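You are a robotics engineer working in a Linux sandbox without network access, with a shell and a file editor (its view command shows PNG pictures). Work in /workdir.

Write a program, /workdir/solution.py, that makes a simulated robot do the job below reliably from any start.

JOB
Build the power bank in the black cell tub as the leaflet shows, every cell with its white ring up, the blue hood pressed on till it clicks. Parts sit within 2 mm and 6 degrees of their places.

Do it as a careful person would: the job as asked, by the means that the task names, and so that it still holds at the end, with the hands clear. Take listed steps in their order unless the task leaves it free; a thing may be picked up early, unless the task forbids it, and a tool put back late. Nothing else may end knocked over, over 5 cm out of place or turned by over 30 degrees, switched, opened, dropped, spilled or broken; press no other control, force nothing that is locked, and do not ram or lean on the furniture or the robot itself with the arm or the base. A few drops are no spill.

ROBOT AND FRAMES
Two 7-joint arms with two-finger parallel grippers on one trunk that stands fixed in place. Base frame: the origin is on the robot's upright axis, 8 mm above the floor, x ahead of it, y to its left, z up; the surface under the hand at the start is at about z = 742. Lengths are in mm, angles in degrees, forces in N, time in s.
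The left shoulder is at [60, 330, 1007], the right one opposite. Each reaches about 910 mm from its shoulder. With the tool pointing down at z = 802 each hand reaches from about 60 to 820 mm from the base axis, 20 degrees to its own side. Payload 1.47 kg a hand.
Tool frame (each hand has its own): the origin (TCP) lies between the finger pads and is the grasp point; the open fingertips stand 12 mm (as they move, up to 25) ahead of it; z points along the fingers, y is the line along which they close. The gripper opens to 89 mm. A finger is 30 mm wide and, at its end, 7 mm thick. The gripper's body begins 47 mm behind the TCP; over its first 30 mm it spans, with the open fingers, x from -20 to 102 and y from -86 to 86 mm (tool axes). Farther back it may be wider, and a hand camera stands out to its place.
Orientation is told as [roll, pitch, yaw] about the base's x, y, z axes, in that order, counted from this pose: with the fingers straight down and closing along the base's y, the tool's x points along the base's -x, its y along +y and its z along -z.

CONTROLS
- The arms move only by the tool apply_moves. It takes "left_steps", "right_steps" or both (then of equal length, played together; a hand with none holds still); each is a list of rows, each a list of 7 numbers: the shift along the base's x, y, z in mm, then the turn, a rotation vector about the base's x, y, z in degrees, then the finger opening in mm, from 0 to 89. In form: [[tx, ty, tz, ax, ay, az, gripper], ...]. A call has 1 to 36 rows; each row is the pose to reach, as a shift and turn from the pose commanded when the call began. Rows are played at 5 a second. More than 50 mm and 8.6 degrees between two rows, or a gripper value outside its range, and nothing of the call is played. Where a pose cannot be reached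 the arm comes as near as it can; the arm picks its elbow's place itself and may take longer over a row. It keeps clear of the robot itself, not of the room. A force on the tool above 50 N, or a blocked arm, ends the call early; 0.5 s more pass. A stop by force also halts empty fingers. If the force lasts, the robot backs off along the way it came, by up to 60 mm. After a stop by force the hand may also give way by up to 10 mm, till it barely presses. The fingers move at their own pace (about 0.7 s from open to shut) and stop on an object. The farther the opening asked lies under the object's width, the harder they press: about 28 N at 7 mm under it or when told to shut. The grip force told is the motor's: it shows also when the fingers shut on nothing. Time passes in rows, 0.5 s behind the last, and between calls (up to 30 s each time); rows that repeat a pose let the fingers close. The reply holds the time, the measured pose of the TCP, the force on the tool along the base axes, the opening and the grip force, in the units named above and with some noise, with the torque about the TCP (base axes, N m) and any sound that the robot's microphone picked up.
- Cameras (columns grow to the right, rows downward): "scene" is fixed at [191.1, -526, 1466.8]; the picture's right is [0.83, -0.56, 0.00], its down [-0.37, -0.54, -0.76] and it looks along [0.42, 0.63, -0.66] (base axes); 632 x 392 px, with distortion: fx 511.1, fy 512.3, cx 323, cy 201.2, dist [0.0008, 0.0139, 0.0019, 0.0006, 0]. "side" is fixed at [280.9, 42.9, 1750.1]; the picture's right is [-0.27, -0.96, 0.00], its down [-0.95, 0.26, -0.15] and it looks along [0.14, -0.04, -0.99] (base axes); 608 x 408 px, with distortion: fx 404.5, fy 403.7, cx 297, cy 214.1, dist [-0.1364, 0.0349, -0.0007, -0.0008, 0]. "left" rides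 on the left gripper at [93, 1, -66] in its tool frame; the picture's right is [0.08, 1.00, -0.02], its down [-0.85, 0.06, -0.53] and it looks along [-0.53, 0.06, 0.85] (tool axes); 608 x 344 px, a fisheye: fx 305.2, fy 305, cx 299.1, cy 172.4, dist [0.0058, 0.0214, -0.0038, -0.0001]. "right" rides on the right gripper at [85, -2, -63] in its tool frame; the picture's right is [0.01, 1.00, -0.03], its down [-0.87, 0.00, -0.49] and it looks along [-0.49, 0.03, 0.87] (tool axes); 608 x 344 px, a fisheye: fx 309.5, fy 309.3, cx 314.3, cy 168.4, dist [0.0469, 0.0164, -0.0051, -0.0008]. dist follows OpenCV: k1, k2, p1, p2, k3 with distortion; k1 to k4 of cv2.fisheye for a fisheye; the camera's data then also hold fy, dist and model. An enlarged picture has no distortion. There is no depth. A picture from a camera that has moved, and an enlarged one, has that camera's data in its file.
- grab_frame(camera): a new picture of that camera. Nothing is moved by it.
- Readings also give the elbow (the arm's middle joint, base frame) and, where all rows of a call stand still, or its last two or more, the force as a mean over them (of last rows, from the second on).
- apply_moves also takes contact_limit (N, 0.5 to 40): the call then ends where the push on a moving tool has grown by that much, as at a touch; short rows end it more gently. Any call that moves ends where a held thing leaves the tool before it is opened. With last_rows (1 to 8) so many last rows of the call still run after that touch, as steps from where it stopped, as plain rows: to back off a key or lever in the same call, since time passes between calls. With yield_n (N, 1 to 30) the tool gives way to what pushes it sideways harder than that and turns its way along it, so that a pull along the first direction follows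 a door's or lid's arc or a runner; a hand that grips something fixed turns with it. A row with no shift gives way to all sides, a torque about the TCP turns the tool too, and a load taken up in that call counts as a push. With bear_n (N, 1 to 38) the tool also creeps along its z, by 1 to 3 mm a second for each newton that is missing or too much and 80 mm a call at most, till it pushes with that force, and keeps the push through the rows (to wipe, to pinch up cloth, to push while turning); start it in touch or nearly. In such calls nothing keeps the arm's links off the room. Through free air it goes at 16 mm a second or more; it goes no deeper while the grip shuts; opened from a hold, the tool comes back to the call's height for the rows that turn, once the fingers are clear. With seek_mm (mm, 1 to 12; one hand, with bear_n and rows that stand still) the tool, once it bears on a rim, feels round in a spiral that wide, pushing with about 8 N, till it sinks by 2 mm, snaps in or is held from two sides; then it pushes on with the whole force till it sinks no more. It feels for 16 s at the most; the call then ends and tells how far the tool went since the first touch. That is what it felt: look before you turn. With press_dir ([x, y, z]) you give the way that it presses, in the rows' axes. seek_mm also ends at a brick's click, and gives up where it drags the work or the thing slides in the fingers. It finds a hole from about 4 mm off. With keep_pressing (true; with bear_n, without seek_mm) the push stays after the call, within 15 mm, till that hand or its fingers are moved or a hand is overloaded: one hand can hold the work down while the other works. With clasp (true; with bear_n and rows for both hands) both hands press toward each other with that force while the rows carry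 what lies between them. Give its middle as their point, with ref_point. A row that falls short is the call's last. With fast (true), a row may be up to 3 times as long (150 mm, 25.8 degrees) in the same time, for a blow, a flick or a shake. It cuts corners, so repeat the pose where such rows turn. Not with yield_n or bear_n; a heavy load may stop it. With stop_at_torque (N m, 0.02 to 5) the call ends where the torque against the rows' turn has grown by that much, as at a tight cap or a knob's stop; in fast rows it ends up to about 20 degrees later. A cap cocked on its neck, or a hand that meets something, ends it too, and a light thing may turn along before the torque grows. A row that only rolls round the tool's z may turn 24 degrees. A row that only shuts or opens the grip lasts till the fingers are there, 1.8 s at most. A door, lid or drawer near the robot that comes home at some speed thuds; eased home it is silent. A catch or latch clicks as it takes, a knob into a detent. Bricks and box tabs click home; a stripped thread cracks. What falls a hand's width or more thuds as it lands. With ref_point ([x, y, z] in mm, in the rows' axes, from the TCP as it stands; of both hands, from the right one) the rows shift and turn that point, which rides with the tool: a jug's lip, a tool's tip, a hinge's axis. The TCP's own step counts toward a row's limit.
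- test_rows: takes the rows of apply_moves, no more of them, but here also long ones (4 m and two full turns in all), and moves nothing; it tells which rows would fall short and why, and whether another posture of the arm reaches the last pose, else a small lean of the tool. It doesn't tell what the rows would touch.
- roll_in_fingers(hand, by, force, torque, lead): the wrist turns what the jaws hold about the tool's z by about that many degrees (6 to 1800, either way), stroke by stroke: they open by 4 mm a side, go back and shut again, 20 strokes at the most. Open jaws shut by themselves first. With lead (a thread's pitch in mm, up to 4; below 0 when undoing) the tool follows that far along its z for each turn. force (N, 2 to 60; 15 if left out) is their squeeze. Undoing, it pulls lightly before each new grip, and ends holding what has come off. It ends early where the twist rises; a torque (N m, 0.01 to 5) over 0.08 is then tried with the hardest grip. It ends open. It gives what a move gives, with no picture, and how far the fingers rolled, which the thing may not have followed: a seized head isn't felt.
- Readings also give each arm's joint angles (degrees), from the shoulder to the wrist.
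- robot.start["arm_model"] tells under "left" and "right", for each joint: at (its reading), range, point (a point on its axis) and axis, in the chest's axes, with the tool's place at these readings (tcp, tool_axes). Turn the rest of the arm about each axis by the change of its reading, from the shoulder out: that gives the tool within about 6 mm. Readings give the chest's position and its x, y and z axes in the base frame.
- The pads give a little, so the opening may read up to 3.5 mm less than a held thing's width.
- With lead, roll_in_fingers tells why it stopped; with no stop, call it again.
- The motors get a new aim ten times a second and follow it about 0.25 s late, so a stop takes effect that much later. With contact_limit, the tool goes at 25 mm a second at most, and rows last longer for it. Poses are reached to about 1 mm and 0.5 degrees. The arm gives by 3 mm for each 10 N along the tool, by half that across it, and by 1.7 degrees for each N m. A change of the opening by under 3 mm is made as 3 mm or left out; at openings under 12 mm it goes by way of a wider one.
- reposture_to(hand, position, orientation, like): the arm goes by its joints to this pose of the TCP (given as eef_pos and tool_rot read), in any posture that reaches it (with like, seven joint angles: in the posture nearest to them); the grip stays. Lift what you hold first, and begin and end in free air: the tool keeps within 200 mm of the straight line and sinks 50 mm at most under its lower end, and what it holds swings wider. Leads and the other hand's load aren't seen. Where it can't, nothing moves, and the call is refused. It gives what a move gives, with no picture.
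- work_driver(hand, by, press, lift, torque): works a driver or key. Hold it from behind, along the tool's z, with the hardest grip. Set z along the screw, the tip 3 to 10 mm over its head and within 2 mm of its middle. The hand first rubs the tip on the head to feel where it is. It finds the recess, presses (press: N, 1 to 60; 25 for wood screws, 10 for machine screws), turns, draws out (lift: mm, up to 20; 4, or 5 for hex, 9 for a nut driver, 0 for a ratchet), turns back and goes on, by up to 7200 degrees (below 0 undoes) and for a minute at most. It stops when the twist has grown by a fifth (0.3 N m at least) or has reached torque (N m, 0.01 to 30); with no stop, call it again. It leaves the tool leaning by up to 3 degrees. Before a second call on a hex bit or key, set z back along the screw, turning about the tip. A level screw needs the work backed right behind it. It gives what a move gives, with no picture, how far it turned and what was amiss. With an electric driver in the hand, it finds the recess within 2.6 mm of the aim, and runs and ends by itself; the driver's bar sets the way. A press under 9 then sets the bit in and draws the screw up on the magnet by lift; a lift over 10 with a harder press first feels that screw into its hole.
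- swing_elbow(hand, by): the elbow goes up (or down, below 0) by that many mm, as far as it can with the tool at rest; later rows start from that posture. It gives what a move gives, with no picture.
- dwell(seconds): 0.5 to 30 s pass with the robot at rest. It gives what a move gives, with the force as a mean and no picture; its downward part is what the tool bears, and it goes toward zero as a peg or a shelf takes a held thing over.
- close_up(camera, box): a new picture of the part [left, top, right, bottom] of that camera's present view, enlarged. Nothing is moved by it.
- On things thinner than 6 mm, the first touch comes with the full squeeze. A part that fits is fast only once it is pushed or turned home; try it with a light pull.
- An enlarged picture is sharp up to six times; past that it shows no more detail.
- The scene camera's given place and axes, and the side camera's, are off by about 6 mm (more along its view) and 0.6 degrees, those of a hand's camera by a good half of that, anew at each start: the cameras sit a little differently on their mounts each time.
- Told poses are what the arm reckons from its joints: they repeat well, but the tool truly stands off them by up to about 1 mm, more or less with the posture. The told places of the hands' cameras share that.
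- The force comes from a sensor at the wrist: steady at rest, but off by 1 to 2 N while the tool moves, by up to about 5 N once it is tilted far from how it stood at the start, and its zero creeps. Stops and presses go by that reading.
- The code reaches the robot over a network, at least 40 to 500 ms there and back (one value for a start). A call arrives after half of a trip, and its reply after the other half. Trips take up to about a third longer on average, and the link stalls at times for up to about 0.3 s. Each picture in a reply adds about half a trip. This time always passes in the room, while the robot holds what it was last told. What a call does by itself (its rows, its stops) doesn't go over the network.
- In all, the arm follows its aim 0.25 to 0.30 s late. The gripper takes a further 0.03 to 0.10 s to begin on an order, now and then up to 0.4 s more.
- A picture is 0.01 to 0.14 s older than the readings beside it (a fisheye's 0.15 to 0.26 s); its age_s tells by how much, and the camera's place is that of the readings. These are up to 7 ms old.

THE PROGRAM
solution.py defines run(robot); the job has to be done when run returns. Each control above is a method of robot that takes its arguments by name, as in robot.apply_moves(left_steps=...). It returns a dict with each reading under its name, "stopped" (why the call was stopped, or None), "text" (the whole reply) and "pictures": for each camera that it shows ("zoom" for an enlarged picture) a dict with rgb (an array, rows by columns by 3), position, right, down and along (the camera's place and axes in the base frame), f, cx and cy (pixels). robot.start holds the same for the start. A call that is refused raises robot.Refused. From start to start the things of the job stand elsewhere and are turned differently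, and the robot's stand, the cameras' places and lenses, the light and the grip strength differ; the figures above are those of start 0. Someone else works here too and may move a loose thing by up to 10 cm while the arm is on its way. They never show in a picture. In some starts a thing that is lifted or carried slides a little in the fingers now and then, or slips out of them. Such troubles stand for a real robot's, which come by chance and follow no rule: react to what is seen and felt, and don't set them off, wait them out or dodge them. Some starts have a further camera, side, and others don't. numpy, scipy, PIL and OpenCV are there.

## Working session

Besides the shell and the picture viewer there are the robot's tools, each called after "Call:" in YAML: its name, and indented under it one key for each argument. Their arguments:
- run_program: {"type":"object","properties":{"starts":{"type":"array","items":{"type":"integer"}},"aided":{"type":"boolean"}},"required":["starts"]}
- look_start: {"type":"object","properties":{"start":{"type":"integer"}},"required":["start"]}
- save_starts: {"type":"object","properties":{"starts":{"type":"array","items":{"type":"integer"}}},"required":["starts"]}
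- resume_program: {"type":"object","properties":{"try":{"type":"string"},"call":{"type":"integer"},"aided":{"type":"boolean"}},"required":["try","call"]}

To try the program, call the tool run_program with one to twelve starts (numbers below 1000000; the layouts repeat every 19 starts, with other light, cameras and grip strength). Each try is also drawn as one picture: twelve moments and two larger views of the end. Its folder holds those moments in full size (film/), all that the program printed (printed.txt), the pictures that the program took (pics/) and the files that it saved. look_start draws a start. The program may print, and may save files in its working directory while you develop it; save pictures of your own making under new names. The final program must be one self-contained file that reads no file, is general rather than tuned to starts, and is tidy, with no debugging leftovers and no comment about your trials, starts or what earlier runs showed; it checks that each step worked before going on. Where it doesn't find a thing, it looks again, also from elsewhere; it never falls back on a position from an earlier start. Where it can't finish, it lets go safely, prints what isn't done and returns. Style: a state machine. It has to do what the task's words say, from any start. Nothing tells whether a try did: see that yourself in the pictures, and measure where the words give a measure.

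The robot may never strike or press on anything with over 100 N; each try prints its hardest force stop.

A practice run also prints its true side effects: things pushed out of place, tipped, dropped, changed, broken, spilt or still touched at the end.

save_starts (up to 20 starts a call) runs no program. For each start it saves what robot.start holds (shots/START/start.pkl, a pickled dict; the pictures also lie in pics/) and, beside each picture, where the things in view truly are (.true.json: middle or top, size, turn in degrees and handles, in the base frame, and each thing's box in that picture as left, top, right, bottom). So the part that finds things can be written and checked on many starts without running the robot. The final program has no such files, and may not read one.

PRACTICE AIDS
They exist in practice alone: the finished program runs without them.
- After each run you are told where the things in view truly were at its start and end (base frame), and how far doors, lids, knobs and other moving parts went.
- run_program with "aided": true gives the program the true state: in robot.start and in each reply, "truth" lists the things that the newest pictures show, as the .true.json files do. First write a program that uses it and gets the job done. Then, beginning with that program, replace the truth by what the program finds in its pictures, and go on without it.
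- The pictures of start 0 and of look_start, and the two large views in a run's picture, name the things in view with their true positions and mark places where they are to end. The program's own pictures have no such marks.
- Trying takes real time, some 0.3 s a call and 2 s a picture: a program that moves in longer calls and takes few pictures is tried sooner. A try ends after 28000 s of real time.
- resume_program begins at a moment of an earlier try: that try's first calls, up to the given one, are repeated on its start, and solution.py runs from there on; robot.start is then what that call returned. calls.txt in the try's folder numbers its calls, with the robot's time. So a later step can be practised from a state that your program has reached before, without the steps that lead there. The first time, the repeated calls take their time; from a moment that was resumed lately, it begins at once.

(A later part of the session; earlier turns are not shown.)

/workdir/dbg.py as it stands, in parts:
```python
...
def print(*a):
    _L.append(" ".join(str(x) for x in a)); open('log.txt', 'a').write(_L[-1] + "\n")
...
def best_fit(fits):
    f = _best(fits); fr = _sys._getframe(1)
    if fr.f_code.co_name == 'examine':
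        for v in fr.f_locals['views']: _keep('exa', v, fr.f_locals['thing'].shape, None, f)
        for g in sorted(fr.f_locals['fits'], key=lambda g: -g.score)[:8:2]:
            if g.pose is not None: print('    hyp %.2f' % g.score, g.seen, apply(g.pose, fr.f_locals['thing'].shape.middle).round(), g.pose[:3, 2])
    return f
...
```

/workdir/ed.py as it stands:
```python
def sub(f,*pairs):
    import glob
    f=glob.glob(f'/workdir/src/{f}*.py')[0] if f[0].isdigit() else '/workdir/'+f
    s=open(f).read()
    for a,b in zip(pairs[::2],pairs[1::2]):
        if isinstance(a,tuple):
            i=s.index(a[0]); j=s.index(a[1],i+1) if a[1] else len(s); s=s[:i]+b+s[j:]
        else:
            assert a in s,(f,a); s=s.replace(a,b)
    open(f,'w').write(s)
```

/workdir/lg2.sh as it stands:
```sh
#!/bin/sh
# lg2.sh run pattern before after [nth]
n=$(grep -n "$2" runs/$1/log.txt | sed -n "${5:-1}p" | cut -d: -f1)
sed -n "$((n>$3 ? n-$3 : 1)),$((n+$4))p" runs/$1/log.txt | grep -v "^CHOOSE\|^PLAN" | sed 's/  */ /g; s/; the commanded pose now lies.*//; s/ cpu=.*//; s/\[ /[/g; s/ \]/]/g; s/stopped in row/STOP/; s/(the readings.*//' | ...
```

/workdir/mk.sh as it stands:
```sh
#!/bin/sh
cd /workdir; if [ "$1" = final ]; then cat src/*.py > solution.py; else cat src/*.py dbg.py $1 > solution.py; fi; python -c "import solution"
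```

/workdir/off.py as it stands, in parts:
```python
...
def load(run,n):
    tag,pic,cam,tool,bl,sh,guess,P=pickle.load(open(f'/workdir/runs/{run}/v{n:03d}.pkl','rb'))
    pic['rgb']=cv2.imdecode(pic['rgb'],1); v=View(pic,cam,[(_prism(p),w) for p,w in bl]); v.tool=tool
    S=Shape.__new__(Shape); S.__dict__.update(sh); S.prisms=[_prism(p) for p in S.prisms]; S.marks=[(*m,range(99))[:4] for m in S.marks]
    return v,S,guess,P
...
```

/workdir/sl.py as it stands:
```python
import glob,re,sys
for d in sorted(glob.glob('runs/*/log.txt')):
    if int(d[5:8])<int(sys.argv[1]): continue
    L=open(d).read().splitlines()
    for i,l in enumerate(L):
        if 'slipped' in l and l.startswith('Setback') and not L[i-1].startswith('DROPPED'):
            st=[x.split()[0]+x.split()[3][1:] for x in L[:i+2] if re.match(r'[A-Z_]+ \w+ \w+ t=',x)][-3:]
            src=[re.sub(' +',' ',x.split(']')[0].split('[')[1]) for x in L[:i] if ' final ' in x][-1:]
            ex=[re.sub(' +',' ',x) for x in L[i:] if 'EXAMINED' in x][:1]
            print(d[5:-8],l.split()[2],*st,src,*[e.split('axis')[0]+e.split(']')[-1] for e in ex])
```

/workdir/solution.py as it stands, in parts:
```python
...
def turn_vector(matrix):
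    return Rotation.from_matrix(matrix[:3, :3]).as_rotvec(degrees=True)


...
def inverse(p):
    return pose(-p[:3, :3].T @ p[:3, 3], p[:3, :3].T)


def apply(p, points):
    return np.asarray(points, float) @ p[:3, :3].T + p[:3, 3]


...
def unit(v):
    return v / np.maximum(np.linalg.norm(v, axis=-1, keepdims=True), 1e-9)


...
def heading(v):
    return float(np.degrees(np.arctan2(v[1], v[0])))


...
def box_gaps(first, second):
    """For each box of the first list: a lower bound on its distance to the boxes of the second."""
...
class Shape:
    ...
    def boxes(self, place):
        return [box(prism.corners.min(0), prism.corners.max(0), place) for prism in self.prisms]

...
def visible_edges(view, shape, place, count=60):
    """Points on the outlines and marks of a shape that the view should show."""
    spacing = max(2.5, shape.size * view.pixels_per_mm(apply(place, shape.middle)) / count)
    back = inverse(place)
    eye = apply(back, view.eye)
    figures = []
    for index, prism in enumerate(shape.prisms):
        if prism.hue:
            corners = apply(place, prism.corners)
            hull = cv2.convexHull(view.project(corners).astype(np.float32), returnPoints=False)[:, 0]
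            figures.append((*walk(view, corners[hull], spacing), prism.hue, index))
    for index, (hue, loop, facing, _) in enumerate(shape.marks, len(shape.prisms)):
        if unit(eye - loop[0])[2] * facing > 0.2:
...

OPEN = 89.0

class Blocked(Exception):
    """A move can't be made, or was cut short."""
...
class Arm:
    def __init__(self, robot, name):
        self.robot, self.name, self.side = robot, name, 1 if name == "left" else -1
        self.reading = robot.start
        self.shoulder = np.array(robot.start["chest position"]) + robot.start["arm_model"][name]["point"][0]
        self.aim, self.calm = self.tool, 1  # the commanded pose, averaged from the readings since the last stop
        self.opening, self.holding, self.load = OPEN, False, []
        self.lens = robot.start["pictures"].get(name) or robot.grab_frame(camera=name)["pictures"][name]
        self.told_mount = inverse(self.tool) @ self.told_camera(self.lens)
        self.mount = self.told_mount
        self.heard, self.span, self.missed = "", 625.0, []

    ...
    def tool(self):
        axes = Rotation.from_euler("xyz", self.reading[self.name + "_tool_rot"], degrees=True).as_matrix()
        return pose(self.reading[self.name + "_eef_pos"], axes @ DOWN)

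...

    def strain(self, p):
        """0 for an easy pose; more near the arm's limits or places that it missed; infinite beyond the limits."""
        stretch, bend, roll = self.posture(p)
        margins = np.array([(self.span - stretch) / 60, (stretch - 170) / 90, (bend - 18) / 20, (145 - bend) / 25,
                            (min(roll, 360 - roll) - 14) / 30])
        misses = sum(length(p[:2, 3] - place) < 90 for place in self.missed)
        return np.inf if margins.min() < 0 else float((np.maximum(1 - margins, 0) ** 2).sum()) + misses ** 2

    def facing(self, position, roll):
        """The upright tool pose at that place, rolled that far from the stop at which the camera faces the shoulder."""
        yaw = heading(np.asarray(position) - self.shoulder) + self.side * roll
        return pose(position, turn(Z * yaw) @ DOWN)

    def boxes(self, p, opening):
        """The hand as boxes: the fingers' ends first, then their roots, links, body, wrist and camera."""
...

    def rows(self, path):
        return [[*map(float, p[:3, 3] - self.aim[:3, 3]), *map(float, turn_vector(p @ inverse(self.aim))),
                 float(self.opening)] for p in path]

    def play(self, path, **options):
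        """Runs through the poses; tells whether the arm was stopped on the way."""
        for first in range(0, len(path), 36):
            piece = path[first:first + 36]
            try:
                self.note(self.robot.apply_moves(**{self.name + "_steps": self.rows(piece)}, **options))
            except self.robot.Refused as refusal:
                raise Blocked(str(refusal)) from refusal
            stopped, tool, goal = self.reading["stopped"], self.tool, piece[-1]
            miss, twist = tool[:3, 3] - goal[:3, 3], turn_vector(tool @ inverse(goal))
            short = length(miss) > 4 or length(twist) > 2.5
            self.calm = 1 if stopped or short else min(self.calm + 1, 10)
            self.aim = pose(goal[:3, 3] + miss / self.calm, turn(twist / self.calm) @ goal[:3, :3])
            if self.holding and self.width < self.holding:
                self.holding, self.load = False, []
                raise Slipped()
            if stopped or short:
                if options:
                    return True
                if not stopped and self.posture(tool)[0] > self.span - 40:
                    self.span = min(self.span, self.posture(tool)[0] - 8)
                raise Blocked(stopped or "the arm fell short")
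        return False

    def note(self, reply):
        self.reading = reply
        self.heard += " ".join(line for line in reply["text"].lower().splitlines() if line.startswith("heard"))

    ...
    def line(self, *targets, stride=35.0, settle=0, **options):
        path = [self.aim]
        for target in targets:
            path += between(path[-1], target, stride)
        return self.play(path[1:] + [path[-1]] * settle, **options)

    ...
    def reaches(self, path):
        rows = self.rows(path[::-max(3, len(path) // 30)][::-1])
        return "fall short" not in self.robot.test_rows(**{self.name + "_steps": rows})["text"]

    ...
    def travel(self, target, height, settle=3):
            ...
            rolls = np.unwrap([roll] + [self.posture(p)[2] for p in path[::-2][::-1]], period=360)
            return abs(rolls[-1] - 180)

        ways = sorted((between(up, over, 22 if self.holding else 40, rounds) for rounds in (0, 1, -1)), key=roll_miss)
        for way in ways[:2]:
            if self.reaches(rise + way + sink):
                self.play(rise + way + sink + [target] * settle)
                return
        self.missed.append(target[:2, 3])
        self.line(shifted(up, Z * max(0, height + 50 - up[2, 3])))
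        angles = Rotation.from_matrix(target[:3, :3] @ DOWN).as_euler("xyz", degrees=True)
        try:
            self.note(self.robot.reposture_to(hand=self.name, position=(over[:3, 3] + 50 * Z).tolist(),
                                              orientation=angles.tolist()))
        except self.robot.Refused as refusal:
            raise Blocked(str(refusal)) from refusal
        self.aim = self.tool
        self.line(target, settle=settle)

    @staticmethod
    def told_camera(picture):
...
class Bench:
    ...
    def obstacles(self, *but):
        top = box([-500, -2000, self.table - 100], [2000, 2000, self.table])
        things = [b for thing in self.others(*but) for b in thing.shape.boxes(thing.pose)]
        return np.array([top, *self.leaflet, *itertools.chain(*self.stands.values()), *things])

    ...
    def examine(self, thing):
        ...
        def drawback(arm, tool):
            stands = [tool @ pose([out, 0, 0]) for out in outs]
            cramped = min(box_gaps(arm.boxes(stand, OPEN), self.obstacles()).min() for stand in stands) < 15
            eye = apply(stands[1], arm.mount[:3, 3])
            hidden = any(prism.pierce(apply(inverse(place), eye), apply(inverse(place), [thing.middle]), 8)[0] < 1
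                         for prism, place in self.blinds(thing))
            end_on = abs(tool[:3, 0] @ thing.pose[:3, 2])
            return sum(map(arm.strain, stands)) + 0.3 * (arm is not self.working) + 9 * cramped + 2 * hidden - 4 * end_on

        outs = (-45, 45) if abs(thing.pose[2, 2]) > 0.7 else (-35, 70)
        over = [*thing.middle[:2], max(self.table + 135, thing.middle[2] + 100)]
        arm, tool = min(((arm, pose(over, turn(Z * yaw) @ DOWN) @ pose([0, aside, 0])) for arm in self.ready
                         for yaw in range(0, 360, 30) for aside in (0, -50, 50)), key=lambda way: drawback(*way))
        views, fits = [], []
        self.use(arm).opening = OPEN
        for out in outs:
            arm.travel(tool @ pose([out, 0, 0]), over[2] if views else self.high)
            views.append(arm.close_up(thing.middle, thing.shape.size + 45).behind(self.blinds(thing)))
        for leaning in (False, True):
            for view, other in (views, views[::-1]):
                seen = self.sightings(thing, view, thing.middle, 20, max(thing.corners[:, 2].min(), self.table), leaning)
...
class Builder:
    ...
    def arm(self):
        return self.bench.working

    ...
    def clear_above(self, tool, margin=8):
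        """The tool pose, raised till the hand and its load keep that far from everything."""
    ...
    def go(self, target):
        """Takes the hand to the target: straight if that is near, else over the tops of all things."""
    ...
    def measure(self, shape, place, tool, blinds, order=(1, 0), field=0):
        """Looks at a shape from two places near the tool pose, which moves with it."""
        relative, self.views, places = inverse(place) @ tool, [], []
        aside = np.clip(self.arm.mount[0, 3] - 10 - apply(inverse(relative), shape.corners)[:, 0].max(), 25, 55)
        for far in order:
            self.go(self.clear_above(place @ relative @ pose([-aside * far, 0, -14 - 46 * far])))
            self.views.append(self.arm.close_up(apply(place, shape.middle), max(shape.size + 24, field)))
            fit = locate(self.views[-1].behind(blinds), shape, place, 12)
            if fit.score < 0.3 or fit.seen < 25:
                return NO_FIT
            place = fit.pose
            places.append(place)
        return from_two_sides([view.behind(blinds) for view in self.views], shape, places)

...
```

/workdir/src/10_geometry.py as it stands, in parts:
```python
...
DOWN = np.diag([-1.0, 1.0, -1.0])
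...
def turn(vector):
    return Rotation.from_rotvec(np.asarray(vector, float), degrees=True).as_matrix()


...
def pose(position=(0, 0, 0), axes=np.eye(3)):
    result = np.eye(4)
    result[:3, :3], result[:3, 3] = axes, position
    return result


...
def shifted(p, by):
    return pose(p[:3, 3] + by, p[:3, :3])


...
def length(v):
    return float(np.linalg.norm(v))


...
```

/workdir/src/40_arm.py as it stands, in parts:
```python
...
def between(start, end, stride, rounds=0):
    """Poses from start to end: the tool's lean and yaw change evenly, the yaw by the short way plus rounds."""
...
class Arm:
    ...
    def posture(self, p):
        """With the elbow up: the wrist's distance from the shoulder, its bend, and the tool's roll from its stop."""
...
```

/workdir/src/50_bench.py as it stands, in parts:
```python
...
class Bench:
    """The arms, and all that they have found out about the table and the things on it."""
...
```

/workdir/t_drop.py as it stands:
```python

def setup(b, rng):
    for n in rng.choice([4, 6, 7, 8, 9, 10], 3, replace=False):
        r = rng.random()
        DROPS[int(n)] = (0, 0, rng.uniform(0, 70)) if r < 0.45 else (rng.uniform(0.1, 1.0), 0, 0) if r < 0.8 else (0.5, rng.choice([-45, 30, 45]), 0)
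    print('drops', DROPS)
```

```bash
cd /workdir && W=190 ./lg2.sh 027_start16 'another way' 14 6; echo; W=190 ./lg2.sh 027_start18 'another way' 12 5; echo;  W=170 ./lg2.sh 027_start9 "isn't where" 14 22; python sl.py 027
```

```text
 hyp 0.83 445 [570. -67. 780.] [-0.89 0.46 0.]
 v142 exa 0.84 445
 v143 exa 0.84 445
 hyp 0.84 445 [570. -67. 780.] [-0.89 0.46 0.]
 hyp 0.84 445 [570. -67. 780.] [-0.89 0.46 0.]
 hyp 0.84 445 [570. -67. 780.] [-0.89 0.46 0.]
 hyp 0.83 445 [570. -67. 780.] [-0.89 0.46 0.]
 EXAMINED [569.8 -66.62 780.49] axis [-0.89 0.46 0.] true-est [0.2 -0.4 0.5] tilt 90
 right w66 final False [543. -53. 789.] lean [-28. -53.] yaw 152 strain 0.1 [379. -157. 824.] lean [26. 15.] yaw 120 strain 0.0
APPROACH hood right t=744
 v144 loc 0.67 258 [-0.75 -0.03 0.99] [0. -0.01 -0.1]
 v145 loc 1.00 169 [0.36 0.11 0.47] [0.01 0.01 -0.12]
 joint 0.67 [601.45 -83.53 780.77] axis [-0.89 0.46 -0.] yaw 62.34
Setback: the hood lies another way round
 right w66 final False [543. -53. 789.] lean [-28. -53.] yaw 152 strain 0.1 [379. -157. 824.] lean [26. 15.] yaw 120 strain 0.0
APPROACH hood right t=759
 v146 loc 0.97 259 [-0.63 0.49 0.82] [-0.02 -0.07 0.]
 v147 loc 1.00 169 [0.2 -0.25 0.24] [0.01 0.02 -0.12]
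 joint 0.97 [601.3 -83.4 780.92] axis [-0.89 0.47 -0.] yaw -117.73

 v200 exa 0.87 445
 hyp 0.87 445 [496. -16. 766.] [-0.87 -0.5 0.]
 hyp 0.87 445 [496. -16. 766.] [-0.87 -0.5 0.]
 hyp 0.87 445 [496. -16. 766.] [-0.87 -0.5 0.]
 hyp 0.87 445 [496. -16. 766.] [-0.87 -0.5 0.]
 EXAMINED [495.67 -15.95 765.97] axis [-0.87 -0.5 0.] true-est [-0.7 -0. -1.] tilt 90
 left w64 final False [475. -28. 781.] lean [15. -26.] yaw 30 strain 0.0 [388. -53. 801.] lean [-30. 52.] yaw 30 strain 0.1
APPROACH hood left t=1228
 v201 loc 0.59 273 [-0.35 -0.36 -0.78] [-0.02 0.01 0.18]
 v202 loc 0.58 269 [0.16 0.16 -0.08] [-0.02 -0.04 -0.12]
 joint 0.57 [525.21 0.83 765.22] axis [-0.87 -0.5 -0.] yaw 119.87
Setback: the hood lies another way round
 left w64 final False [474. -28. 780.] lean [15. -26.] yaw 30 strain 1.0 [388. -53. 801.] lean [-30. 52.] yaw 30 strain 0.1
APPROACH hood left t=1247
 v203 loc 0.89 274 [-0.09 0.32 0.03] [0.02 -0.08 0.23]
 v204 loc 0.86 269 [0.29 -0.24 0.07] [-0.01 -0.04 -0.28]

 v186 exa 0.13 409
 hyp 0.13 409 [628. -88. 830.] [-0.05 -1. 0.03]
 v187 exa 0.28 321
 v188 exa 0.28 321
 hyp 0.28 321 [619. -96. 792.] [0.99 -0.05 0.11]
 hyp 0.23 314 [628. -59. 801.] [0.01 -0.82 -0.57]
 hyp 0.19 360 [627. -89. 831.] [-0.07 0.52 0.85]
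 hyp 0.14 384 [629. -83. 813.] [-0.02 -0.95 -0.3]
 v189 exa 0.28 321
 v190 exa 0.28 321
 hyp 0.28 321 [619. -96. 792.] [0.99 -0.05 0.11]
 hyp 0.23 314 [628. -59. 801.] [0.01 -0.82 -0.57]
 hyp 0.19 360 [627. -89. 831.] [-0.07 0.52 0.85]
 hyp 0.14 384 [629. -83. 813.] [-0.02 -0.95 -0.3]
Setback: the hood isn't where it was
AUDIT hood right t=1203
 done [0, 1, 2, 3, 4, 5, 6, 7, 8, 9] lost ['hood']
SEARCH hood right t=1220
 v191 rec hood[585. -121.] 0.94 258
 done [0, 1, 2, 3, 4, 5, 6, 7, 8, 9] lost []
EXAMINE hood right t=1229
 v192 exa 0.79 540
 v193 exa 0.79 540
 hyp 0.79 540 [587. -127. 789.] [-0. 0. 1.]
 hyp 0.79 540 [587. -127. 789.] [-0. 0. 1.]
 hyp 0.77 540 [587. -127. 789.] [-0. 0. 1.]
 hyp 0.71 540 [587. -127. 789.] [-0.01 0.01 1.]
 v194 exa 0.79 540
 v195 exa 0.79 540
 hyp 0.79 540 [587. -127. 789.] [-0. 0. 1.]
 hyp 0.79 540 [587. -127. 789.] [-0. 0. 1.]
 hyp 0.77 540 [587. -127. 789.] [-0. 0. 1.]
 hyp 0.71 540 [587. -127. 789.] [-0.01 0.01 1.]
 v196 exa 0.79 540
 v197 exa 0.79 540
 hyp 0.79 540 [587. -127. 789.] [-0. 0. 1.]
027_start15 cell APPROACH=465 GRASP=484 RECOVER=491 ['468. -18. 792.']  EXAMINED [471.28 -6.85 768.26]  tilt 90
027_start9 cell APPROACH=350 GRASP=359 RECOVER=367 ['622. 17. 835.']  EXAMINED [622.16 18.16 790.74]  tilt 0
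027_start9 cell APPROACH=398 GRASP=447 RECOVER=455 ['622. 18. 834.']  EXAMINED [622.44 16.12 790.72]  tilt 0
```

```bash
cd /workdir && W=220 ./lg2.sh 027_start9 'cell slipped' 6 1; W=220 ./lg2.sh 027_start9 'cell slipped' 13 1 2; W=220 ./lg2.sh 027_start9 'SET_DOWN hood' 12 12; awk '$2>397 && $2<449' runs/027_start9/calls.txt | tr '\n' ';'
```

```text
 joint 0.71 [622.11 16.11 760.63] axis [0. 0. 1.] yaw 115.83
GRASP cell left t=359
 mv [-0.26 -0.34 0.21] [0. 0. -0.] F [-0.5 0.1 0.3] w 28.0 
 mv [0.24 -0.04 0.31] [0. 0. -0.] F [-0.5 0. 0.6] w 28.0 4 
 mv [0.21 -0.04 0.38] [0. 0. -0.] F [-0.5 0.1 0.6] w 17.2 
 mv [0.24 0.26 -0.09] [-0.04 -0.14 0.1] F [-0.4 0.3 0.3] w 8.4 STOP 4 (left hand): the held thing left the tool; 
Setback: the cell slipped out of the fingers
RECOVER cell left t=367
 hyp 0.57 343 [622. 18. 791.] [-0. -0. 1.]
 EXAMINED [622.16 18.16 790.74] axis [-0. 0. 1.] true-est [-0.2 -1.2 0.3] tilt 0
 left w17 final True [622. 18. 834.] lean [-0. -0.] yaw 95 strain 0.0 [341. -251. 847.] lean [0. 0.] yaw 105 strain 0.0
APPROACH cell left t=398
 v55 loc 0.87 148 [-0.06 -1.31 0.99] [-0.01 0.01 -0.21]
 v56 loc 0.63 174 [0.28 -0.42 -0.2] [-0.01 -0. 4.64]
 joint 0.74 [622.18 17.14 760.03] axis [-0. 0. 1.] yaw -87.10
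GRASP cell left t=447
 mv [0.25 -0.05 0.4] [0.2 0.02 -0.1] F [-0.4 0.1 0.] w 28.4 
 mv [0.45 -0.35 -0.2] [0.2 0.02 -0.2] F [-0.4 0.3 0.3] w 28.4 4 
 mv [0.48 -0.3 -0.17] [0.18 -0.08 -0.17] F [-0.1 0.3 0.3] w 17.2 
 mv [0.35 -0.05 0.4] [0.21 -0.08 -0.2] F [-0.6 0.3 0.] w 8.4 STOP 4 (left hand): the held thing left the tool; 
Setback: the cell slipped out of the fingers
RECOVER cell left t=455
 EXAMINED [514.34 -101.21 777.1] axis [-0.66 0.75 -0.] true-est [-0.3 0.2 -0.1] tilt 90
 right w65 final False [498. -83. 792.] lean [-23. -20.] yaw -49 strain 1.0 [617. -68. 814.] lean [-30. -52.] yaw 150 strain 0.0
APPROACH hood right t=1148
 v182 loc 0.82 276 [-0.16 -0.07 0.42] [-0.03 0. 0.28]
 v183 loc 0.89 271 [0.5 0.08 0.29] [-0. 0. 0.13]
 joint 0.86 [536.83 -126.94 778.39] axis [-0.66 0.75 -0.] yaw -138.44
GRASP hood right t=1165
 mv [0.24 0.34 -0.51] [-0.21 -0.07 0.09] F [0.9 0.1 -0.4] w 76.0 
 mv [0.24 0.34 -0.41] [-0.21 -0.07 0.09] F [1.3 0.1 -0.4] w 76.0 4 
 mv [0.2 0.28 -0.05] [-0.17 -0.06 0.07] F [1.2 0.3 -0.4] w 65.6 
 mv [-0.26 0.14 -0.31] [-0.21 -0.07 0.09] F [1.3 -0.1 -0.8] w 65.6 
SET_DOWN hood right t=1174
 mv [-0.11 -0.02 -0.01] [-0. 0.12 0.35] F [1.2 0. -0.7] w 65.6 
 v184 hold 0.81 258 [-0.25 0.37 -0.07] [0.44 0.85 0.32]
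 hold [0. -0.2 0.2] [0.3 -1. -0.2] tilt 1 true-est [0.8 -0.2 -1.6] tilt 0
 mv [0.48 -0.27 -0.05] [-0.15 0.04 0.08] F [1.2 0.1 -0.5] w 65.6 5 
 mv [-0.02 0.43 4.75] [-0.15 0.04 0.18] F [1.3 0.2 0.3] w 65.6 3 STOP 7 (right hand): touch
 mv [0. 0.1 0.] [-0. 0. -0.] F [1.2 0.2 -0.2] w 70.4 
 mv [-0.2 -0.55 0.1] [0.04 -0.02 -0.01] F [1.2 0.4 -0.6] w 70.4 
EXAMINE hood right t=1192
 v185 exa 0.13 409
 v186 exa 0.13 409
 hyp 0.13 409 [628. -88. 830.] [-0.05 -1. 0.03]
248 398.5 s apply_moves;249 398.9 s test_rows;250 404.2 s apply_moves;251 404.6 s grab_frame;252 405.1 s close_up;253 405.6 s close_up;254 406.2 s close_up;255 406.7 s close_up;256 407.3 s close_up;257 407.9 s close_up;258 408.6 s close_up;259 409.4 s close_up;260 409.9 s close_up;261 410.6 s close_up;262 411.2 s close_up;263 411.8 s close_up;264 412.4 s close_up;265 413.3 s test_rows;266 413.6 s test_rows;267 414.8 s apply_moves;268 420.3 s reposture_to;269 422.7 s apply_moves;270 423.1 s close_up;271 423.6 s test_rows;272 426.1 s apply_moves;273 426.5 s close_up;274 433.0 s test_rows;275 438.1 s apply_moves;276 438.5 s test_rows;277 443.9 s apply_moves;278 444.4 s close_up;279 447.4 s apply_moves;280 447.7 s close_up;
```

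```bash
cd /workdir && cat > b.py <<'E'
from t_plan import *
D=sum((pickle.load(open(f'runs/028_start{n}/reach.pkl','rb')) for n in (0,1)),[])
o=sorted((round(length((T[:3,3]-247*T[:3,2]-sh*[1,-1,1])[:2])),'other arm' in t[0]) for nm,T,p,s,t,sh in D if np.isfinite(s))
print(o[:30],[x for x in o[30:] if x[1]])
b=Bench(R); a=b.arms[1]
T=pose([563,-33,787],turn([-55,-32,0])@turn(Z*120)@DOWN); S=pose([485,-9,880],turn(Z*-29)@DOWN)
for r in (0,-1): print([tuple(int(x) for x in a.posture(p)[1:]) for p in between(S,shifted(T,93*Z),22,r)[::3]],a.posture(T))
E
python b.py
```

```text
[(58, True), (70, True), (70, True), (79, True), (90, True), (91, True), (96, True), (108, True), (109, False), (111, False), (111, True), (114, False), (116, False), (127, True), (135, True), (138, True), (149, False), (152, False), (155, False), (155, False), (160, False), (162, True), (165, False), (165, False), (166, False), (171, False), (173, False), (180, False), (181, False), (183, False)] []
[(53, 63), (55, 53), (58, 43), (62, 33), (66, 21), (70, 9), (74, 357), (79, 344), (83, 330), (88, 316)] (572.7948275596591, 85.10272500765842, np.float64(318.2927097660871))
[(53, 73), (55, 95), (57, 117), (59, 138), (62, 158), (65, 179), (68, 199), (72, 218), (75, 238), (78, 256), (82, 275), (86, 293), (89, 312)] (572.7948275596591, 85.10272500765842, np.float64(318.2927097660871))
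```

```bash
cd /workdir && python - <<'E'
from ed import sub
sub('40',('    def rows(self','    def play('),'''    def rows(self, path):
        """The poses as rows; their rotation vectors go on smoothly past half a turn."""
        rows = [np.zeros(7)]
        for p in path:
            vector = turn_vector(p @ inverse(self.aim))
            vector = min(vector, vector - 360 * unit(vector), key=lambda v: length(v - rows[-1][3:6]))
            rows.append(np.r_[p[:3, 3] - self.aim[:3, 3], vector, self.opening])
        return [row.tolist() for row in rows[1:]]

''','''        rows = self.rows(path[::-max(3, len(path) // 30)][::-1])
''','''        rows = self.rows(path)[::-max(3, len(path) // 30 + 1)][::-1]
''',('    def strain(self','    def facing'),'''    def strain(self, p):
        """0 for an easy pose; more near the arm's limits or poses that it missed; infinite beyond the limits."""
        stretch, bend, roll = self.posture(p)
        from_other_arm = length((apply(p, -WRIST * Z) - self.shoulder * [1, -1, 1])[:2])
        margins = np.array([(self.span - stretch) / 60, (stretch - 170) / 90, (bend - 20) / 25, (145 - bend) / 25,
                            (min(roll, 360 - roll) - 14) / 45, (from_other_arm - 150) / 60])
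        misses = sum(((length((p - miss)[:2, 3]) < 90) + (length((p - miss)[:3, :3]) < 0.6)) ** 2 for miss in self.missed)
        return np.inf if margins.min() < 0 else float((np.maximum(1 - margins, 0) ** 2).sum()) + misses

    def within_reach(self, p):
        """The pose, drawn toward the shoulder if it is too far out."""
        return shifted(p, unit((self.shoulder - p[:3, 3]) * [1, 1, 0]) * 1.2 * max(0, self.posture(p)[0] - self.span + 5))

''','247 * z','WRIST * z','OPEN = 89.0','OPEN, WRIST = 89.0, 247.0',
('''        self.missed.append(target[:2, 3])''','''        self.aim = self.tool
        self.line(target'''),'''        self.line(shifted(up, Z * max(0, height + 50 - up[2, 3])))
        angles = Rotation.from_matrix(target[:3, :3] @ DOWN).as_euler("xyz", degrees=True)
        elbow_up = [-self.side * heading(target[:3, 3] - self.shoulder), 10, 0, 100, 0, 70,
                    self.side * float(180 - self.posture(target)[2])]
        try:
            self.note(self.robot.reposture_to(hand=self.name, position=self.within_reach(shifted(over, 50 * Z))[:3, 3].tolist(),
                                              orientation=angles.tolist(), like=elbow_up))
        except self.robot.Refused as refusal:
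            self.missed.append(target)
            raise Blocked(str(refusal)) from refusal
''','''                if not stopped and self.posture(tool)[0] > self.span - 40:
                    self.span = min(self.span, self.posture(tool)[0] - 8)
''','''                self.missed.append(path[-1])
''','self.heard, self.span, self.missed = "", 625.0, []','self.heard, self.missed = "", []','self.span','SPAN','OPEN, WRIST = 89.0, 247.0','OPEN, WRIST, SPAN = 89.0, 247.0, 625.0')
sub('50',('''            stands = [tool @ pose([out''','''            eye = apply'''),'''            stands = [tool @ pose([out, 0, 0]) for out in outs]
            cramped = min(box_gaps(arm.boxes(stand, OPEN), self.obstacles()).min() for stand in stands) < 15
''','''            end_on = abs(tool[:3, 0] @ thing.pose[:3, 2])
            return sum(map(arm.strain, stands)) + 0.3 * (arm is not self.working) + 9 * cramped + 2 * hidden - 4 * end_on
''','''            end_on, aside = abs(tool[:3, 0] @ thing.pose[:3, 2]), length(tool[:3, 3] - over)
            return sum(map(arm.strain, stands)) + 0.3 * (arm is not self.working) + 9 * cramped + 2 * hidden \\
                + (aside / 100) ** 2 - 4 * end_on
''','for aside in (0, -50, 50))','for aside in (0, -50, 50, -110, 110))')
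sub('70','self.go(self.clear_above(place @ relative @ pose([-aside * far, 0, -14 - 46 * far])))','self.go(self.clear_above(self.arm.within_reach(place @ relative @ pose([-aside * far, 0, -14 - 46 * far]))))')
sub('dbg.py',"    if fr.f_code.co_name == 'examine':","    if fr.f_code.co_name == 'examine' and 'by_its_ends' in open('solution.py').readlines()[fr.f_lineno - 1]:")
E
grep -n "solution.py" dbg.py | cut -c1-100; sed -i "s/open('solution.py').readlines()\[fr.f_lineno - 1\]/traceback.extract_stack(fr, 1)[0].line/" dbg.py; ./mk.sh t_drop.py
```

```text
45:    if fr.f_code.co_name == 'examine' and 'by_its_ends' in open('solution.py').readlines()[fr.f_l
```

Call:
run_program:
  starts: [14,17,0,1,2,3]
  aided: true

```text
start 14: the program ran to its end; ended at 1717 s after 934 calls; force stops 0; side effects: none; picture: runs/030_start14/film.png
truly, at the start (base frame, mm): black cell tub middle [484.0, -5.0, 774.0], turned 17.0 degrees; green round cell middle [346.0, 128.0, 797.0], turned -152.0 degrees; green round cell middle [342.0, 81.0, 797.0], turned 153.0 degrees; green round cell middle [392.0, 125.0, 797.0], turned -157.0 degrees; green round cell middle [389.0, 78.0, 797.0], turned 119.0 degrees; green round cell middle [439.0, 121.0, 797.0], turned 161.0 degrees; green round cell middle [415.0, 60.0, 797.0], turned 1.0 degrees; white contact frame middle [411.0, -246.0, 770.0], turned -59.0 degrees; power board middle [458.0, -208.0, 778.0], turned 128.0 degrees; charge gauge middle [481.0, -155.0, 776.0], turned -43.0 degrees; orange push button middle [518.0, -190.0, 778.0], turned 15.0 degrees; blue hood middle [325.0, -39.0, 783.0], turned -18.0 degrees; grey board rest middle [459.0, -214.0, 766.0], turned -43.0 degrees; leaflet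 middle [739.0, -139.0, 889.0], turned -81.0 degrees; grey cell rack middle [391.0, 101.0, 769.0], turned -94.0 degrees
truly, at the end (base frame, mm): black cell tub middle [484.0, -5.0, 774.0], turned 17.0 degrees; green round cell middle [506.0, -9.0, 794.0], turned 161.0 degrees; green round cell middle [487.0, -15.0, 794.0], turned 159.0 degrees; green round cell middle [468.0, -20.0, 794.0], turned 131.0 degrees; green round cell middle [481.0, 5.0, 794.0], turned 116.0 degrees; green round cell middle [500.0, 11.0, 794.0], turned 91.0 degrees; green round cell middle [462.0, -2.0, 794.0], turned -39.0 degrees; white contact frame middle [484.0, -4.0, 825.0], turned -163.0 degrees; power board middle [401.0, -205.0, 768.0], turned 105.0 degrees; charge gauge middle [481.0, -155.0, 776.0], turned -43.0 degrees; orange push button middle [518.0, -190.0, 778.0], turned 15.0 degrees; blue hood middle [325.0, -39.0, 783.0], turned -18.0 degrees
Setback: the board isn't where it was
Setback: the board isn't where it was
Setback: the board isn't where it was
Setback: the board isn't where it was
Setback: the board isn't where it was
Setback: the board isn't where it was
Setback: the board isn't where it was
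Setback: the board isn't where it was
Not done: board, gauge, button, hood - the board isn't where it was

start 17: the program ran to its end; ended at 1347 s after 747 calls; force stops 0; side effects: none; picture: runs/030_start17/film.png
truly, at the start (base frame, mm): black cell tub middle [577.0, -113.0, 765.0], turned 23.0 degrees; green round cell middle [489.0, 100.0, 787.0], turned -52.0 degrees; green round cell middle [487.0, 54.0, 787.0], turned 102.0 degrees; green round cell middle [536.0, 98.0, 787.0], turned -140.0 degrees; green round cell middle [534.0, 52.0, 787.0], turned -180.0 degrees; green round cell middle [582.0, 96.0, 787.0], turned -146.0 degrees; green round cell middle [580.0, 50.0, 787.0], turned 68.0 degrees; white contact frame middle [365.0, -149.0, 761.0], turned -79.0 degrees; power board middle [432.0, -137.0, 769.0], turned -80.0 degrees; charge gauge middle [479.0, -103.0, 767.0], turned -80.0 degrees; orange push button middle [488.0, -156.0, 770.0], turned 68.0 degrees; blue hood middle [659.0, 10.0, 774.0], turned -24.0 degrees; grey board rest middle [427.0, -138.0, 757.0], turned -80.0 degrees; grey cell rack middle [535.0, 75.0, 760.0], turned -92.0 degrees; leaflet middle [854.0, -200.0, 886.0], turned -86.0 degrees
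truly, at the end (base frame, mm): black cell tub middle [579.0, -113.0, 765.0], turned 24.0 degrees; green round cell middle [601.0, -114.0, 784.0], turned -177.0 degrees; green round cell middle [593.0, -96.0, 784.0], turned -55.0 degrees; green round cell middle [583.0, -121.0, 784.0], turned 148.0 degrees; green round cell middle [575.0, -104.0, 784.0], turned 116.0 degrees; green round cell middle [565.0, -130.0, 784.0], turned 147.0 degrees; green round cell middle [557.0, -112.0, 784.0], turned 3.0 degrees; white contact frame middle [579.0, -112.0, 815.0], turned 24.0 degrees; power board middle [579.0, -112.0, 824.0], turned 24.0 degrees; charge gauge middle [573.0, -123.0, 823.0], turned -156.0 degrees; orange push button middle [487.0, -117.0, 762.0], turned 131.0 degrees; blue hood middle [659.0, 10.0, 774.0], turned -24.0 degrees
Setback: the fingers met something on their way to the button
Setback: the fingers met something on their way to the button
Setback: the fingers met something on their way to the button
Setback: the fingers met something on their way to the button
Setback: the fingers met something on their way to the button
Setback: the fingers met something on their way to the button
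Setback: the fingers met something on their way to the button
Setback: the fingers met something on their way to the button
Not done: button, hood - the fingers met something on their way to the button

start 0: the program ran to its end; ended at 1598 s after 1107 calls; force stops 0; side effects: none; picture: runs/030_start0/film.png
truly, at the start (base frame, mm): black cell tub middle [608.0, 87.0, 757.0], turned 49.0 degrees; green round cell middle [342.0, 144.0, 781.0], turned -13.0 degrees; green round cell middle [341.0, 95.0, 781.0], turned -177.0 degrees; green round cell middle [391.0, 143.0, 781.0], turned 111.0 degrees; green round cell middle [390.0, 94.0, 781.0], turned 145.0 degrees; green round cell middle [439.0, 142.0, 781.0], turned -88.0 degrees; green round cell middle [439.0, 93.0, 781.0], turned 118.0 degrees; white contact frame middle [344.0, -8.0, 753.0], turned 93.0 degrees; power board middle [416.0, -35.0, 761.0], turned -97.0 degrees; charge gauge middle [471.0, -18.0, 759.0], turned -97.0 degrees; orange push button middle [465.0, -67.0, 762.0], turned 152.0 degrees; blue hood middle [572.0, -183.0, 767.0], turned 43.0 degrees; grey board rest middle [410.0, -34.0, 749.0], turned -97.0 degrees; grey cell rack middle [390.0, 119.0, 752.0], turned -91.0 degrees
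truly, at the end (base frame, mm): black cell tub middle [611.0, 88.0, 757.0], turned 49.0 degrees; green round cell middle [632.0, 97.0, 778.0], turned -34.0 degrees; green round cell middle [619.0, 82.0, 778.0], turned 171.0 degrees; green round cell middle [605.0, 66.0, 778.0], turned 67.0 degrees; green round cell middle [617.0, 111.0, 778.0], turned -164.0 degrees; green round cell middle [603.0, 95.0, 778.0], turned -15.0 degrees; green round cell middle [589.0, 79.0, 778.0], turned 85.0 degrees; white contact frame middle [611.0, 88.0, 811.0], turned 49.0 degrees; power board middle [611.0, 89.0, 820.0], turned 49.0 degrees; charge gauge middle [611.0, 76.0, 819.0], turned -132.0 degrees; orange push button middle [627.0, 96.0, 822.0], turned 34.0 degrees; blue hood middle [611.0, 88.0, 788.0], turned 49.0 degrees
Setback: the cell slipped out of the fingers
Setback: the cell slipped out of the fingers
Setback: the cell slipped out of the fingers
Setback: the board slipped out of the fingers
Setback: the button slipped out of the fingers
Setback: the fingers met something on their way to the button
Setback: the fingers met something on their way to the button
The power bank is built.

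start 1: the program ran to its end; ended at 1048 s after 689 calls; force stops 0; side effects: none; picture: runs/030_start1/film.png
truly, at the start (base frame, mm): black cell tub middle [416.0, -33.0, 758.0], turned 63.0 degrees; green round cell middle [380.0, 147.0, 781.0], turned 29.0 degrees; green round cell middle [383.0, 100.0, 781.0], turned 118.0 degrees; green round cell middle [427.0, 150.0, 781.0], turned -97.0 degrees; green round cell middle [430.0, 103.0, 781.0], turned 174.0 degrees; green round cell middle [474.0, 153.0, 781.0], turned 91.0 degrees; green round cell middle [477.0, 106.0, 781.0], turned -61.0 degrees; white contact frame middle [462.0, -110.0, 753.0], turned 70.0 degrees; power board middle [510.0, -149.0, 762.0], turned -115.0 degrees; charge gauge middle [565.0, -147.0, 760.0], turned -115.0 degrees; orange push button middle [542.0, -195.0, 762.0], turned -115.0 degrees; blue hood middle [662.0, 3.0, 767.0], turned -149.0 degrees; grey cell rack middle [428.0, 126.0, 753.0], turned -86.0 degrees; grey board rest middle [505.0, -147.0, 749.0], turned -115.0 degrees
truly, at the end (base frame, mm): black cell tub middle [418.0, -36.0, 758.0], turned 64.0 degrees; green round cell middle [427.0, -41.0, 778.0], turned 29.0 degrees; green round cell middle [409.0, -32.0, 778.0], turned -172.0 degrees; green round cell middle [418.0, -59.0, 778.0], turned -130.0 degrees; green round cell middle [401.0, -50.0, 778.0], turned 142.0 degrees; green round cell middle [436.0, -22.0, 778.0], turned 100.0 degrees; green round cell middle [418.0, -14.0, 778.0], turned 14.0 degrees; white contact frame middle [418.0, -36.0, 810.0], turned 64.0 degrees; power board middle [418.0, -37.0, 818.0], turned 64.0 degrees; charge gauge middle [421.0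, -49.0, 818.0], turned 63.0 degrees; orange push button middle [431.0, -26.0, 820.0], turned -131.0 degrees; blue hood middle [418.0, -36.0, 788.0], turned 64.0 degrees
Setback: the gauge slipped out of the fingers
Setback: the button slipped out of the fingers
Setback: the hood slipped out of the fingers
Setback: the hood isn't where it was
The power bank is built.

start 2: the program ran to its end; ended at 1507 s after 876 calls; force stops 0; side effects: none; picture: runs/030_start2/film.png
truly, at the start (base frame, mm): black cell tub middle [254.0, 133.0, 771.0], turned 54.0 degrees; green round cell middle [393.0, 144.0, 794.0], turned 27.0 degrees; green round cell middle [414.0, 103.0, 794.0], turned -86.0 degrees; green round cell middle [434.0, 165.0, 794.0], turned -124.0 degrees; green round cell middle [455.0, 124.0, 794.0], turned 16.0 degrees; green round cell middle [476.0, 186.0, 794.0], turned 144.0 degrees; green round cell middle [497.0, 145.0, 794.0], turned 19.0 degrees; white contact frame middle [302.0, -85.0, 768.0], turned 98.0 degrees; power board middle [368.0, -108.0, 776.0], turned -91.0 degrees; charge gauge middle [423.0, -85.0, 774.0], turned -91.0 degrees; orange push button middle [422.0, -136.0, 777.0], turned -70.0 degrees; blue hood middle [524.0, -54.0, 780.0], turned 103.0 degrees; grey board rest middle [362.0, -108.0, 764.0], turned -91.0 degrees; grey cell rack middle [445.0, 145.0, 767.0], turned -63.0 degrees; leaflet middle [770.0, -15.0, 884.0], turned -94.0 degrees
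truly, at the end (base frame, mm): black cell tub middle [254.0, 133.0, 771.0], turned 54.0 degrees; green round cell middle [235.0, 123.0, 791.0], turned -69.0 degrees; green round cell middle [246.0, 139.0, 791.0], turned -154.0 degrees; green round cell middle [257.0, 155.0, 791.0], turned 130.0 degrees; green round cell middle [251.0, 111.0, 791.0], turned -46.0 degrees; green round cell middle [274.0, 143.0, 791.0], turned 65.0 degrees; green round cell middle [262.0, 128.0, 791.0], turned -47.0 degrees; white contact frame middle [254.0, 133.0, 822.0], turned -126.0 degrees; power board middle [254.0, 133.0, 830.0], turned 54.0 degrees; charge gauge middle [255.0, 121.0, 830.0], turned 54.0 degrees; orange push button middle [269.0, 142.0, 832.0], turned 41.0 degrees; blue hood middle [254.0, 133.0, 800.0], turned 54.0 degrees
Setback: the cell slipped out of the fingers
Setback: the gauge slipped out of the fingers
Setback: the button slipped out of the fingers
Setback: the arm fell short
Setback: the arm fell short
Setback: the arm fell short
Setback: the arm fell short
Setback: the hood lies another way round
The power bank is built.

start 3: the program ran to its end; ended at 1376 s after 745 calls; force stops 0; side effects: none; picture: runs/030_start3/film.png
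truly, at the start (base frame, mm): black cell tub middle [575.0, -55.0, 757.0], turned 81.0 degrees; green round cell middle [358.0, 124.0, 779.0], turned 77.0 degrees; green round cell middle [358.0, 78.0, 779.0], turned -110.0 degrees; green round cell middle [403.0, 124.0, 779.0], turned -80.0 degrees; green round cell middle [404.0, 78.0, 779.0], turned 122.0 degrees; green round cell middle [429.0, 139.0, 779.0], turned 102.0 degrees; green round cell middle [449.0, 79.0, 779.0], turned 176.0 degrees; white contact frame middle [368.0, -152.0, 753.0], turned 60.0 degrees; power board middle [413.0, -194.0, 761.0], turned 151.0 degrees; charge gauge middle [469.0, -213.0, 759.0], turned -133.0 degrees; orange push button middle [434.0, -251.0, 761.0], turned -45.0 degrees; blue hood middle [625.0, 87.0, 766.0], turned 10.0 degrees; grey cell rack middle [403.0, 101.0, 752.0], turned -90.0 degrees; grey board rest middle [409.0, -190.0, 749.0], turned -133.0 degrees; leaflet middle [762.0, -135.0, 872.0], turned -98.0 degrees
truly, at the end (base frame, mm): black cell tub middle [576.0, -54.0, 757.0], turned 83.0 degrees; green round cell middle [586.0, -56.0, 777.0], turned 134.0 degrees; green round cell middle [589.0, -36.0, 777.0], turned 45.0 degrees; green round cell middle [583.0, -75.0, 777.0], turned -86.0 degrees; green round cell middle [566.0, -53.0, 777.0], turned 115.0 degrees; green round cell middle [569.0, -34.0, 777.0], turned 69.0 degrees; green round cell middle [564.0, -72.0, 777.0], turned 161.0 degrees; white contact frame middle [576.0, -54.0, 807.0], turned 83.0 degrees; power board middle [577.0, -54.0, 815.0], turned 82.0 degrees; charge gauge middle [583.0, -65.0, 815.0], turned -97.0 degrees; orange push button middle [585.0, -40.0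, 817.0], turned -138.0 degrees; blue hood middle [576.0, -54.0, 786.0], turned 83.0 degrees; grey parts rest middle [523.0, -704.0, 749.0], turned -65.0 degrees
Setback: the cell slipped out of the fingers
Setback: the arm fell short
Setback: the arm fell short
Setback: the board slipped out of the fingers
Setback: the hood slipped out of the fingers
Setback: the hood lies another way round
The power bank is built.
```

```bash
cd /workdir; python rs.py 030; grep -c SHORT runs/030*/log.txt; grep -h SHORT runs/030*/log.txt | sed 's/(1 is at the shoulder)//; s/  */ /g' | cut -c1-270| head -8; W=150 ./lg2.sh 030_start14 "board isn't where" 14 12 2
```

```text
start0 ce-0.7 <cell slipped out> t90 down SLID ce-0.2 <cell slipped out> ce+0.7 ce-1.1 DROP <cell slipped out> t90 down ce-1.4 ++ ce-0.8 ~1.6 fr-0.3 DROP <board slipped ou> ~0.2 bo-0.9 ~0.4 ga+0.5 DROP <button slipped o> t116 <fingers met some> t116 <fingers met some> t116 PINCH down SLID t90 down t90 down ~0.3 bu-0.2 t90 down t90 down SLID ho+0.8 snap | The power bank is built.
start1 ce+0.7 ce+0.7 ce+0.9 ce-0.2 ce+0.1 ce+0.1 ~1.0 fr+0.3 ~0.4 bo-0.2 DROP <gauge slipped ou> t90 down ~0.6 ga+1.4 DROP <button slipped o> t90 down ~0.3 bu-0.1 t90 down DROP <hood slipped out> <hood isn't where> ho-0.8 snap | The power bank is built.
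start2 ce+0.2 ce-0.9 ce-0.8 ce+0.1 DROP <cell slipped out> t90 ce-0.5 PINCH down t90 down + ce+0.7(1.5) ~0.8 fr-0.2 ~0.5 bo-0.7 DROP <gauge slipped ou> t180 down SLID t90 down ~0.3 ga-0.6 DROP <button slipped o> t90 <arm fell short> <arm fell short> <arm fell short> <arm fell short> down t90 down ~0.2 bu+0.2 t90 <hood lies anothe> down ho+0.4 snap | The power bank is built.
start3 ce-0.1 ce-0.5 ce-0.9 ce-0.7 DROP <cell slipped out> t90 ce-0.1 PINCH <arm fell short> <arm fell short> down ce-0.6 ~0.3 fr+0.0 DROP <board slipped ou> t9 ~0.4 bo+0.1 ~0.3 ga+0.1 ~0.4 bu-0.9(1.9) t90 down SLID DROP <hood slipped out> t180 down t180 down t90 <hood lies anothe> down ++ ho-0.4 snap | The power bank is built.
start14 ce-0.5 <cell slipped out> t96 down t90 down ce+0.6 + ce-0.5 ce+0.1 + ce-0.1 + ce-0.6 DROP <frame slipped ou> ~0.0 fr+0.2 DROP <board slipped ou> <board isn't wher> <board isn't wher> <board isn't wher> <board isn't wher> t163 PINCH <board isn't wher> t163 PINCH <board isn't wher> <board isn't wher> t163 PINCH <board isn't wher> <board isn't wher> <board isn't wher> t163 <board isn't wher> <board isn't wher> t163 <board isn't wher> | Not done: board, gauge, button, hood - the board isn't where it was
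start17 ce+0.3 ce-1.6 ce-2.1 ce-0.3 + ce-0.2 + ce-0.7 DROP <frame slipped ou> t6 ~1.1 fr+0.1 DROP <board slipped ou> t16 ~0.4 bo+0.9 ~0.4 ga-0.3 DROP <button slipped o> t116 <fingers met some> t116 <fingers met some> t116 <fingers met some> t116 <fingers met some> t116 <fingers met some> t116 <fingers met some> t116 <fingers met some> t116 <fingers met some> t116 <fingers met some> t116 <fingers met some> t116 <fingers met some> t116 <fingers met some> t116 <fingers met some> | Not done: button, hood - the fingers met something on their way to the button
runs/030_start0/log.txt:0
runs/030_start1/log.txt:0
runs/030_start14/log.txt:0
runs/030_start17/log.txt:0
runs/030_start2/log.txt:0
runs/030_start3/log.txt:0
 v139 rec board[190. -457.] 0.34 93
 v140 rec board[398. -203.] 0.38 73
 v141 rec board[398. -203.] 0.44 73
 v142 rec board[398. -203.] 0.40 73
 v143 rec board[473. -140.] 0.27 75
 v144 rec board[473. -140.] 0.31 78
 v145 rec board[473. -140.] 0.33 78
 done [0, 1, 2, 3, 4, 5, 6] lost []
EXAMINE board right t=816
 v146 exa 0.06 77
 v147 exa 0.06 77
 hyp 0.06 77 [458. 10. 802.] [0.27 -0.96 -0.]
 hyp 0.00 35 [449. -20. 812.] [0.85 0.27 -0.45]
Setback: the board isn't where it was
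AUDIT board right t=865
 done [0, 1, 2, 3, 4, 5, 6] lost ['board']
SEARCH board right t=885
 v148 rec board[465. -12.] 0.91 33
 v149 rec board[465. -12.] 0.61 76
 v150 rec board[465. -12.] 0.71 79
 v151 recL board[465. -12.] 0.60 60
 v152 rec board[467. -9.] 0.60 15
 v153 rec board[467. -9.] 0.62 76
 v154 rec board[467. -9.] 0.57 76
 v155 recL board[467. -9.] 0.64 61
 v156 rec board[189. -457.] 0.39 92
```

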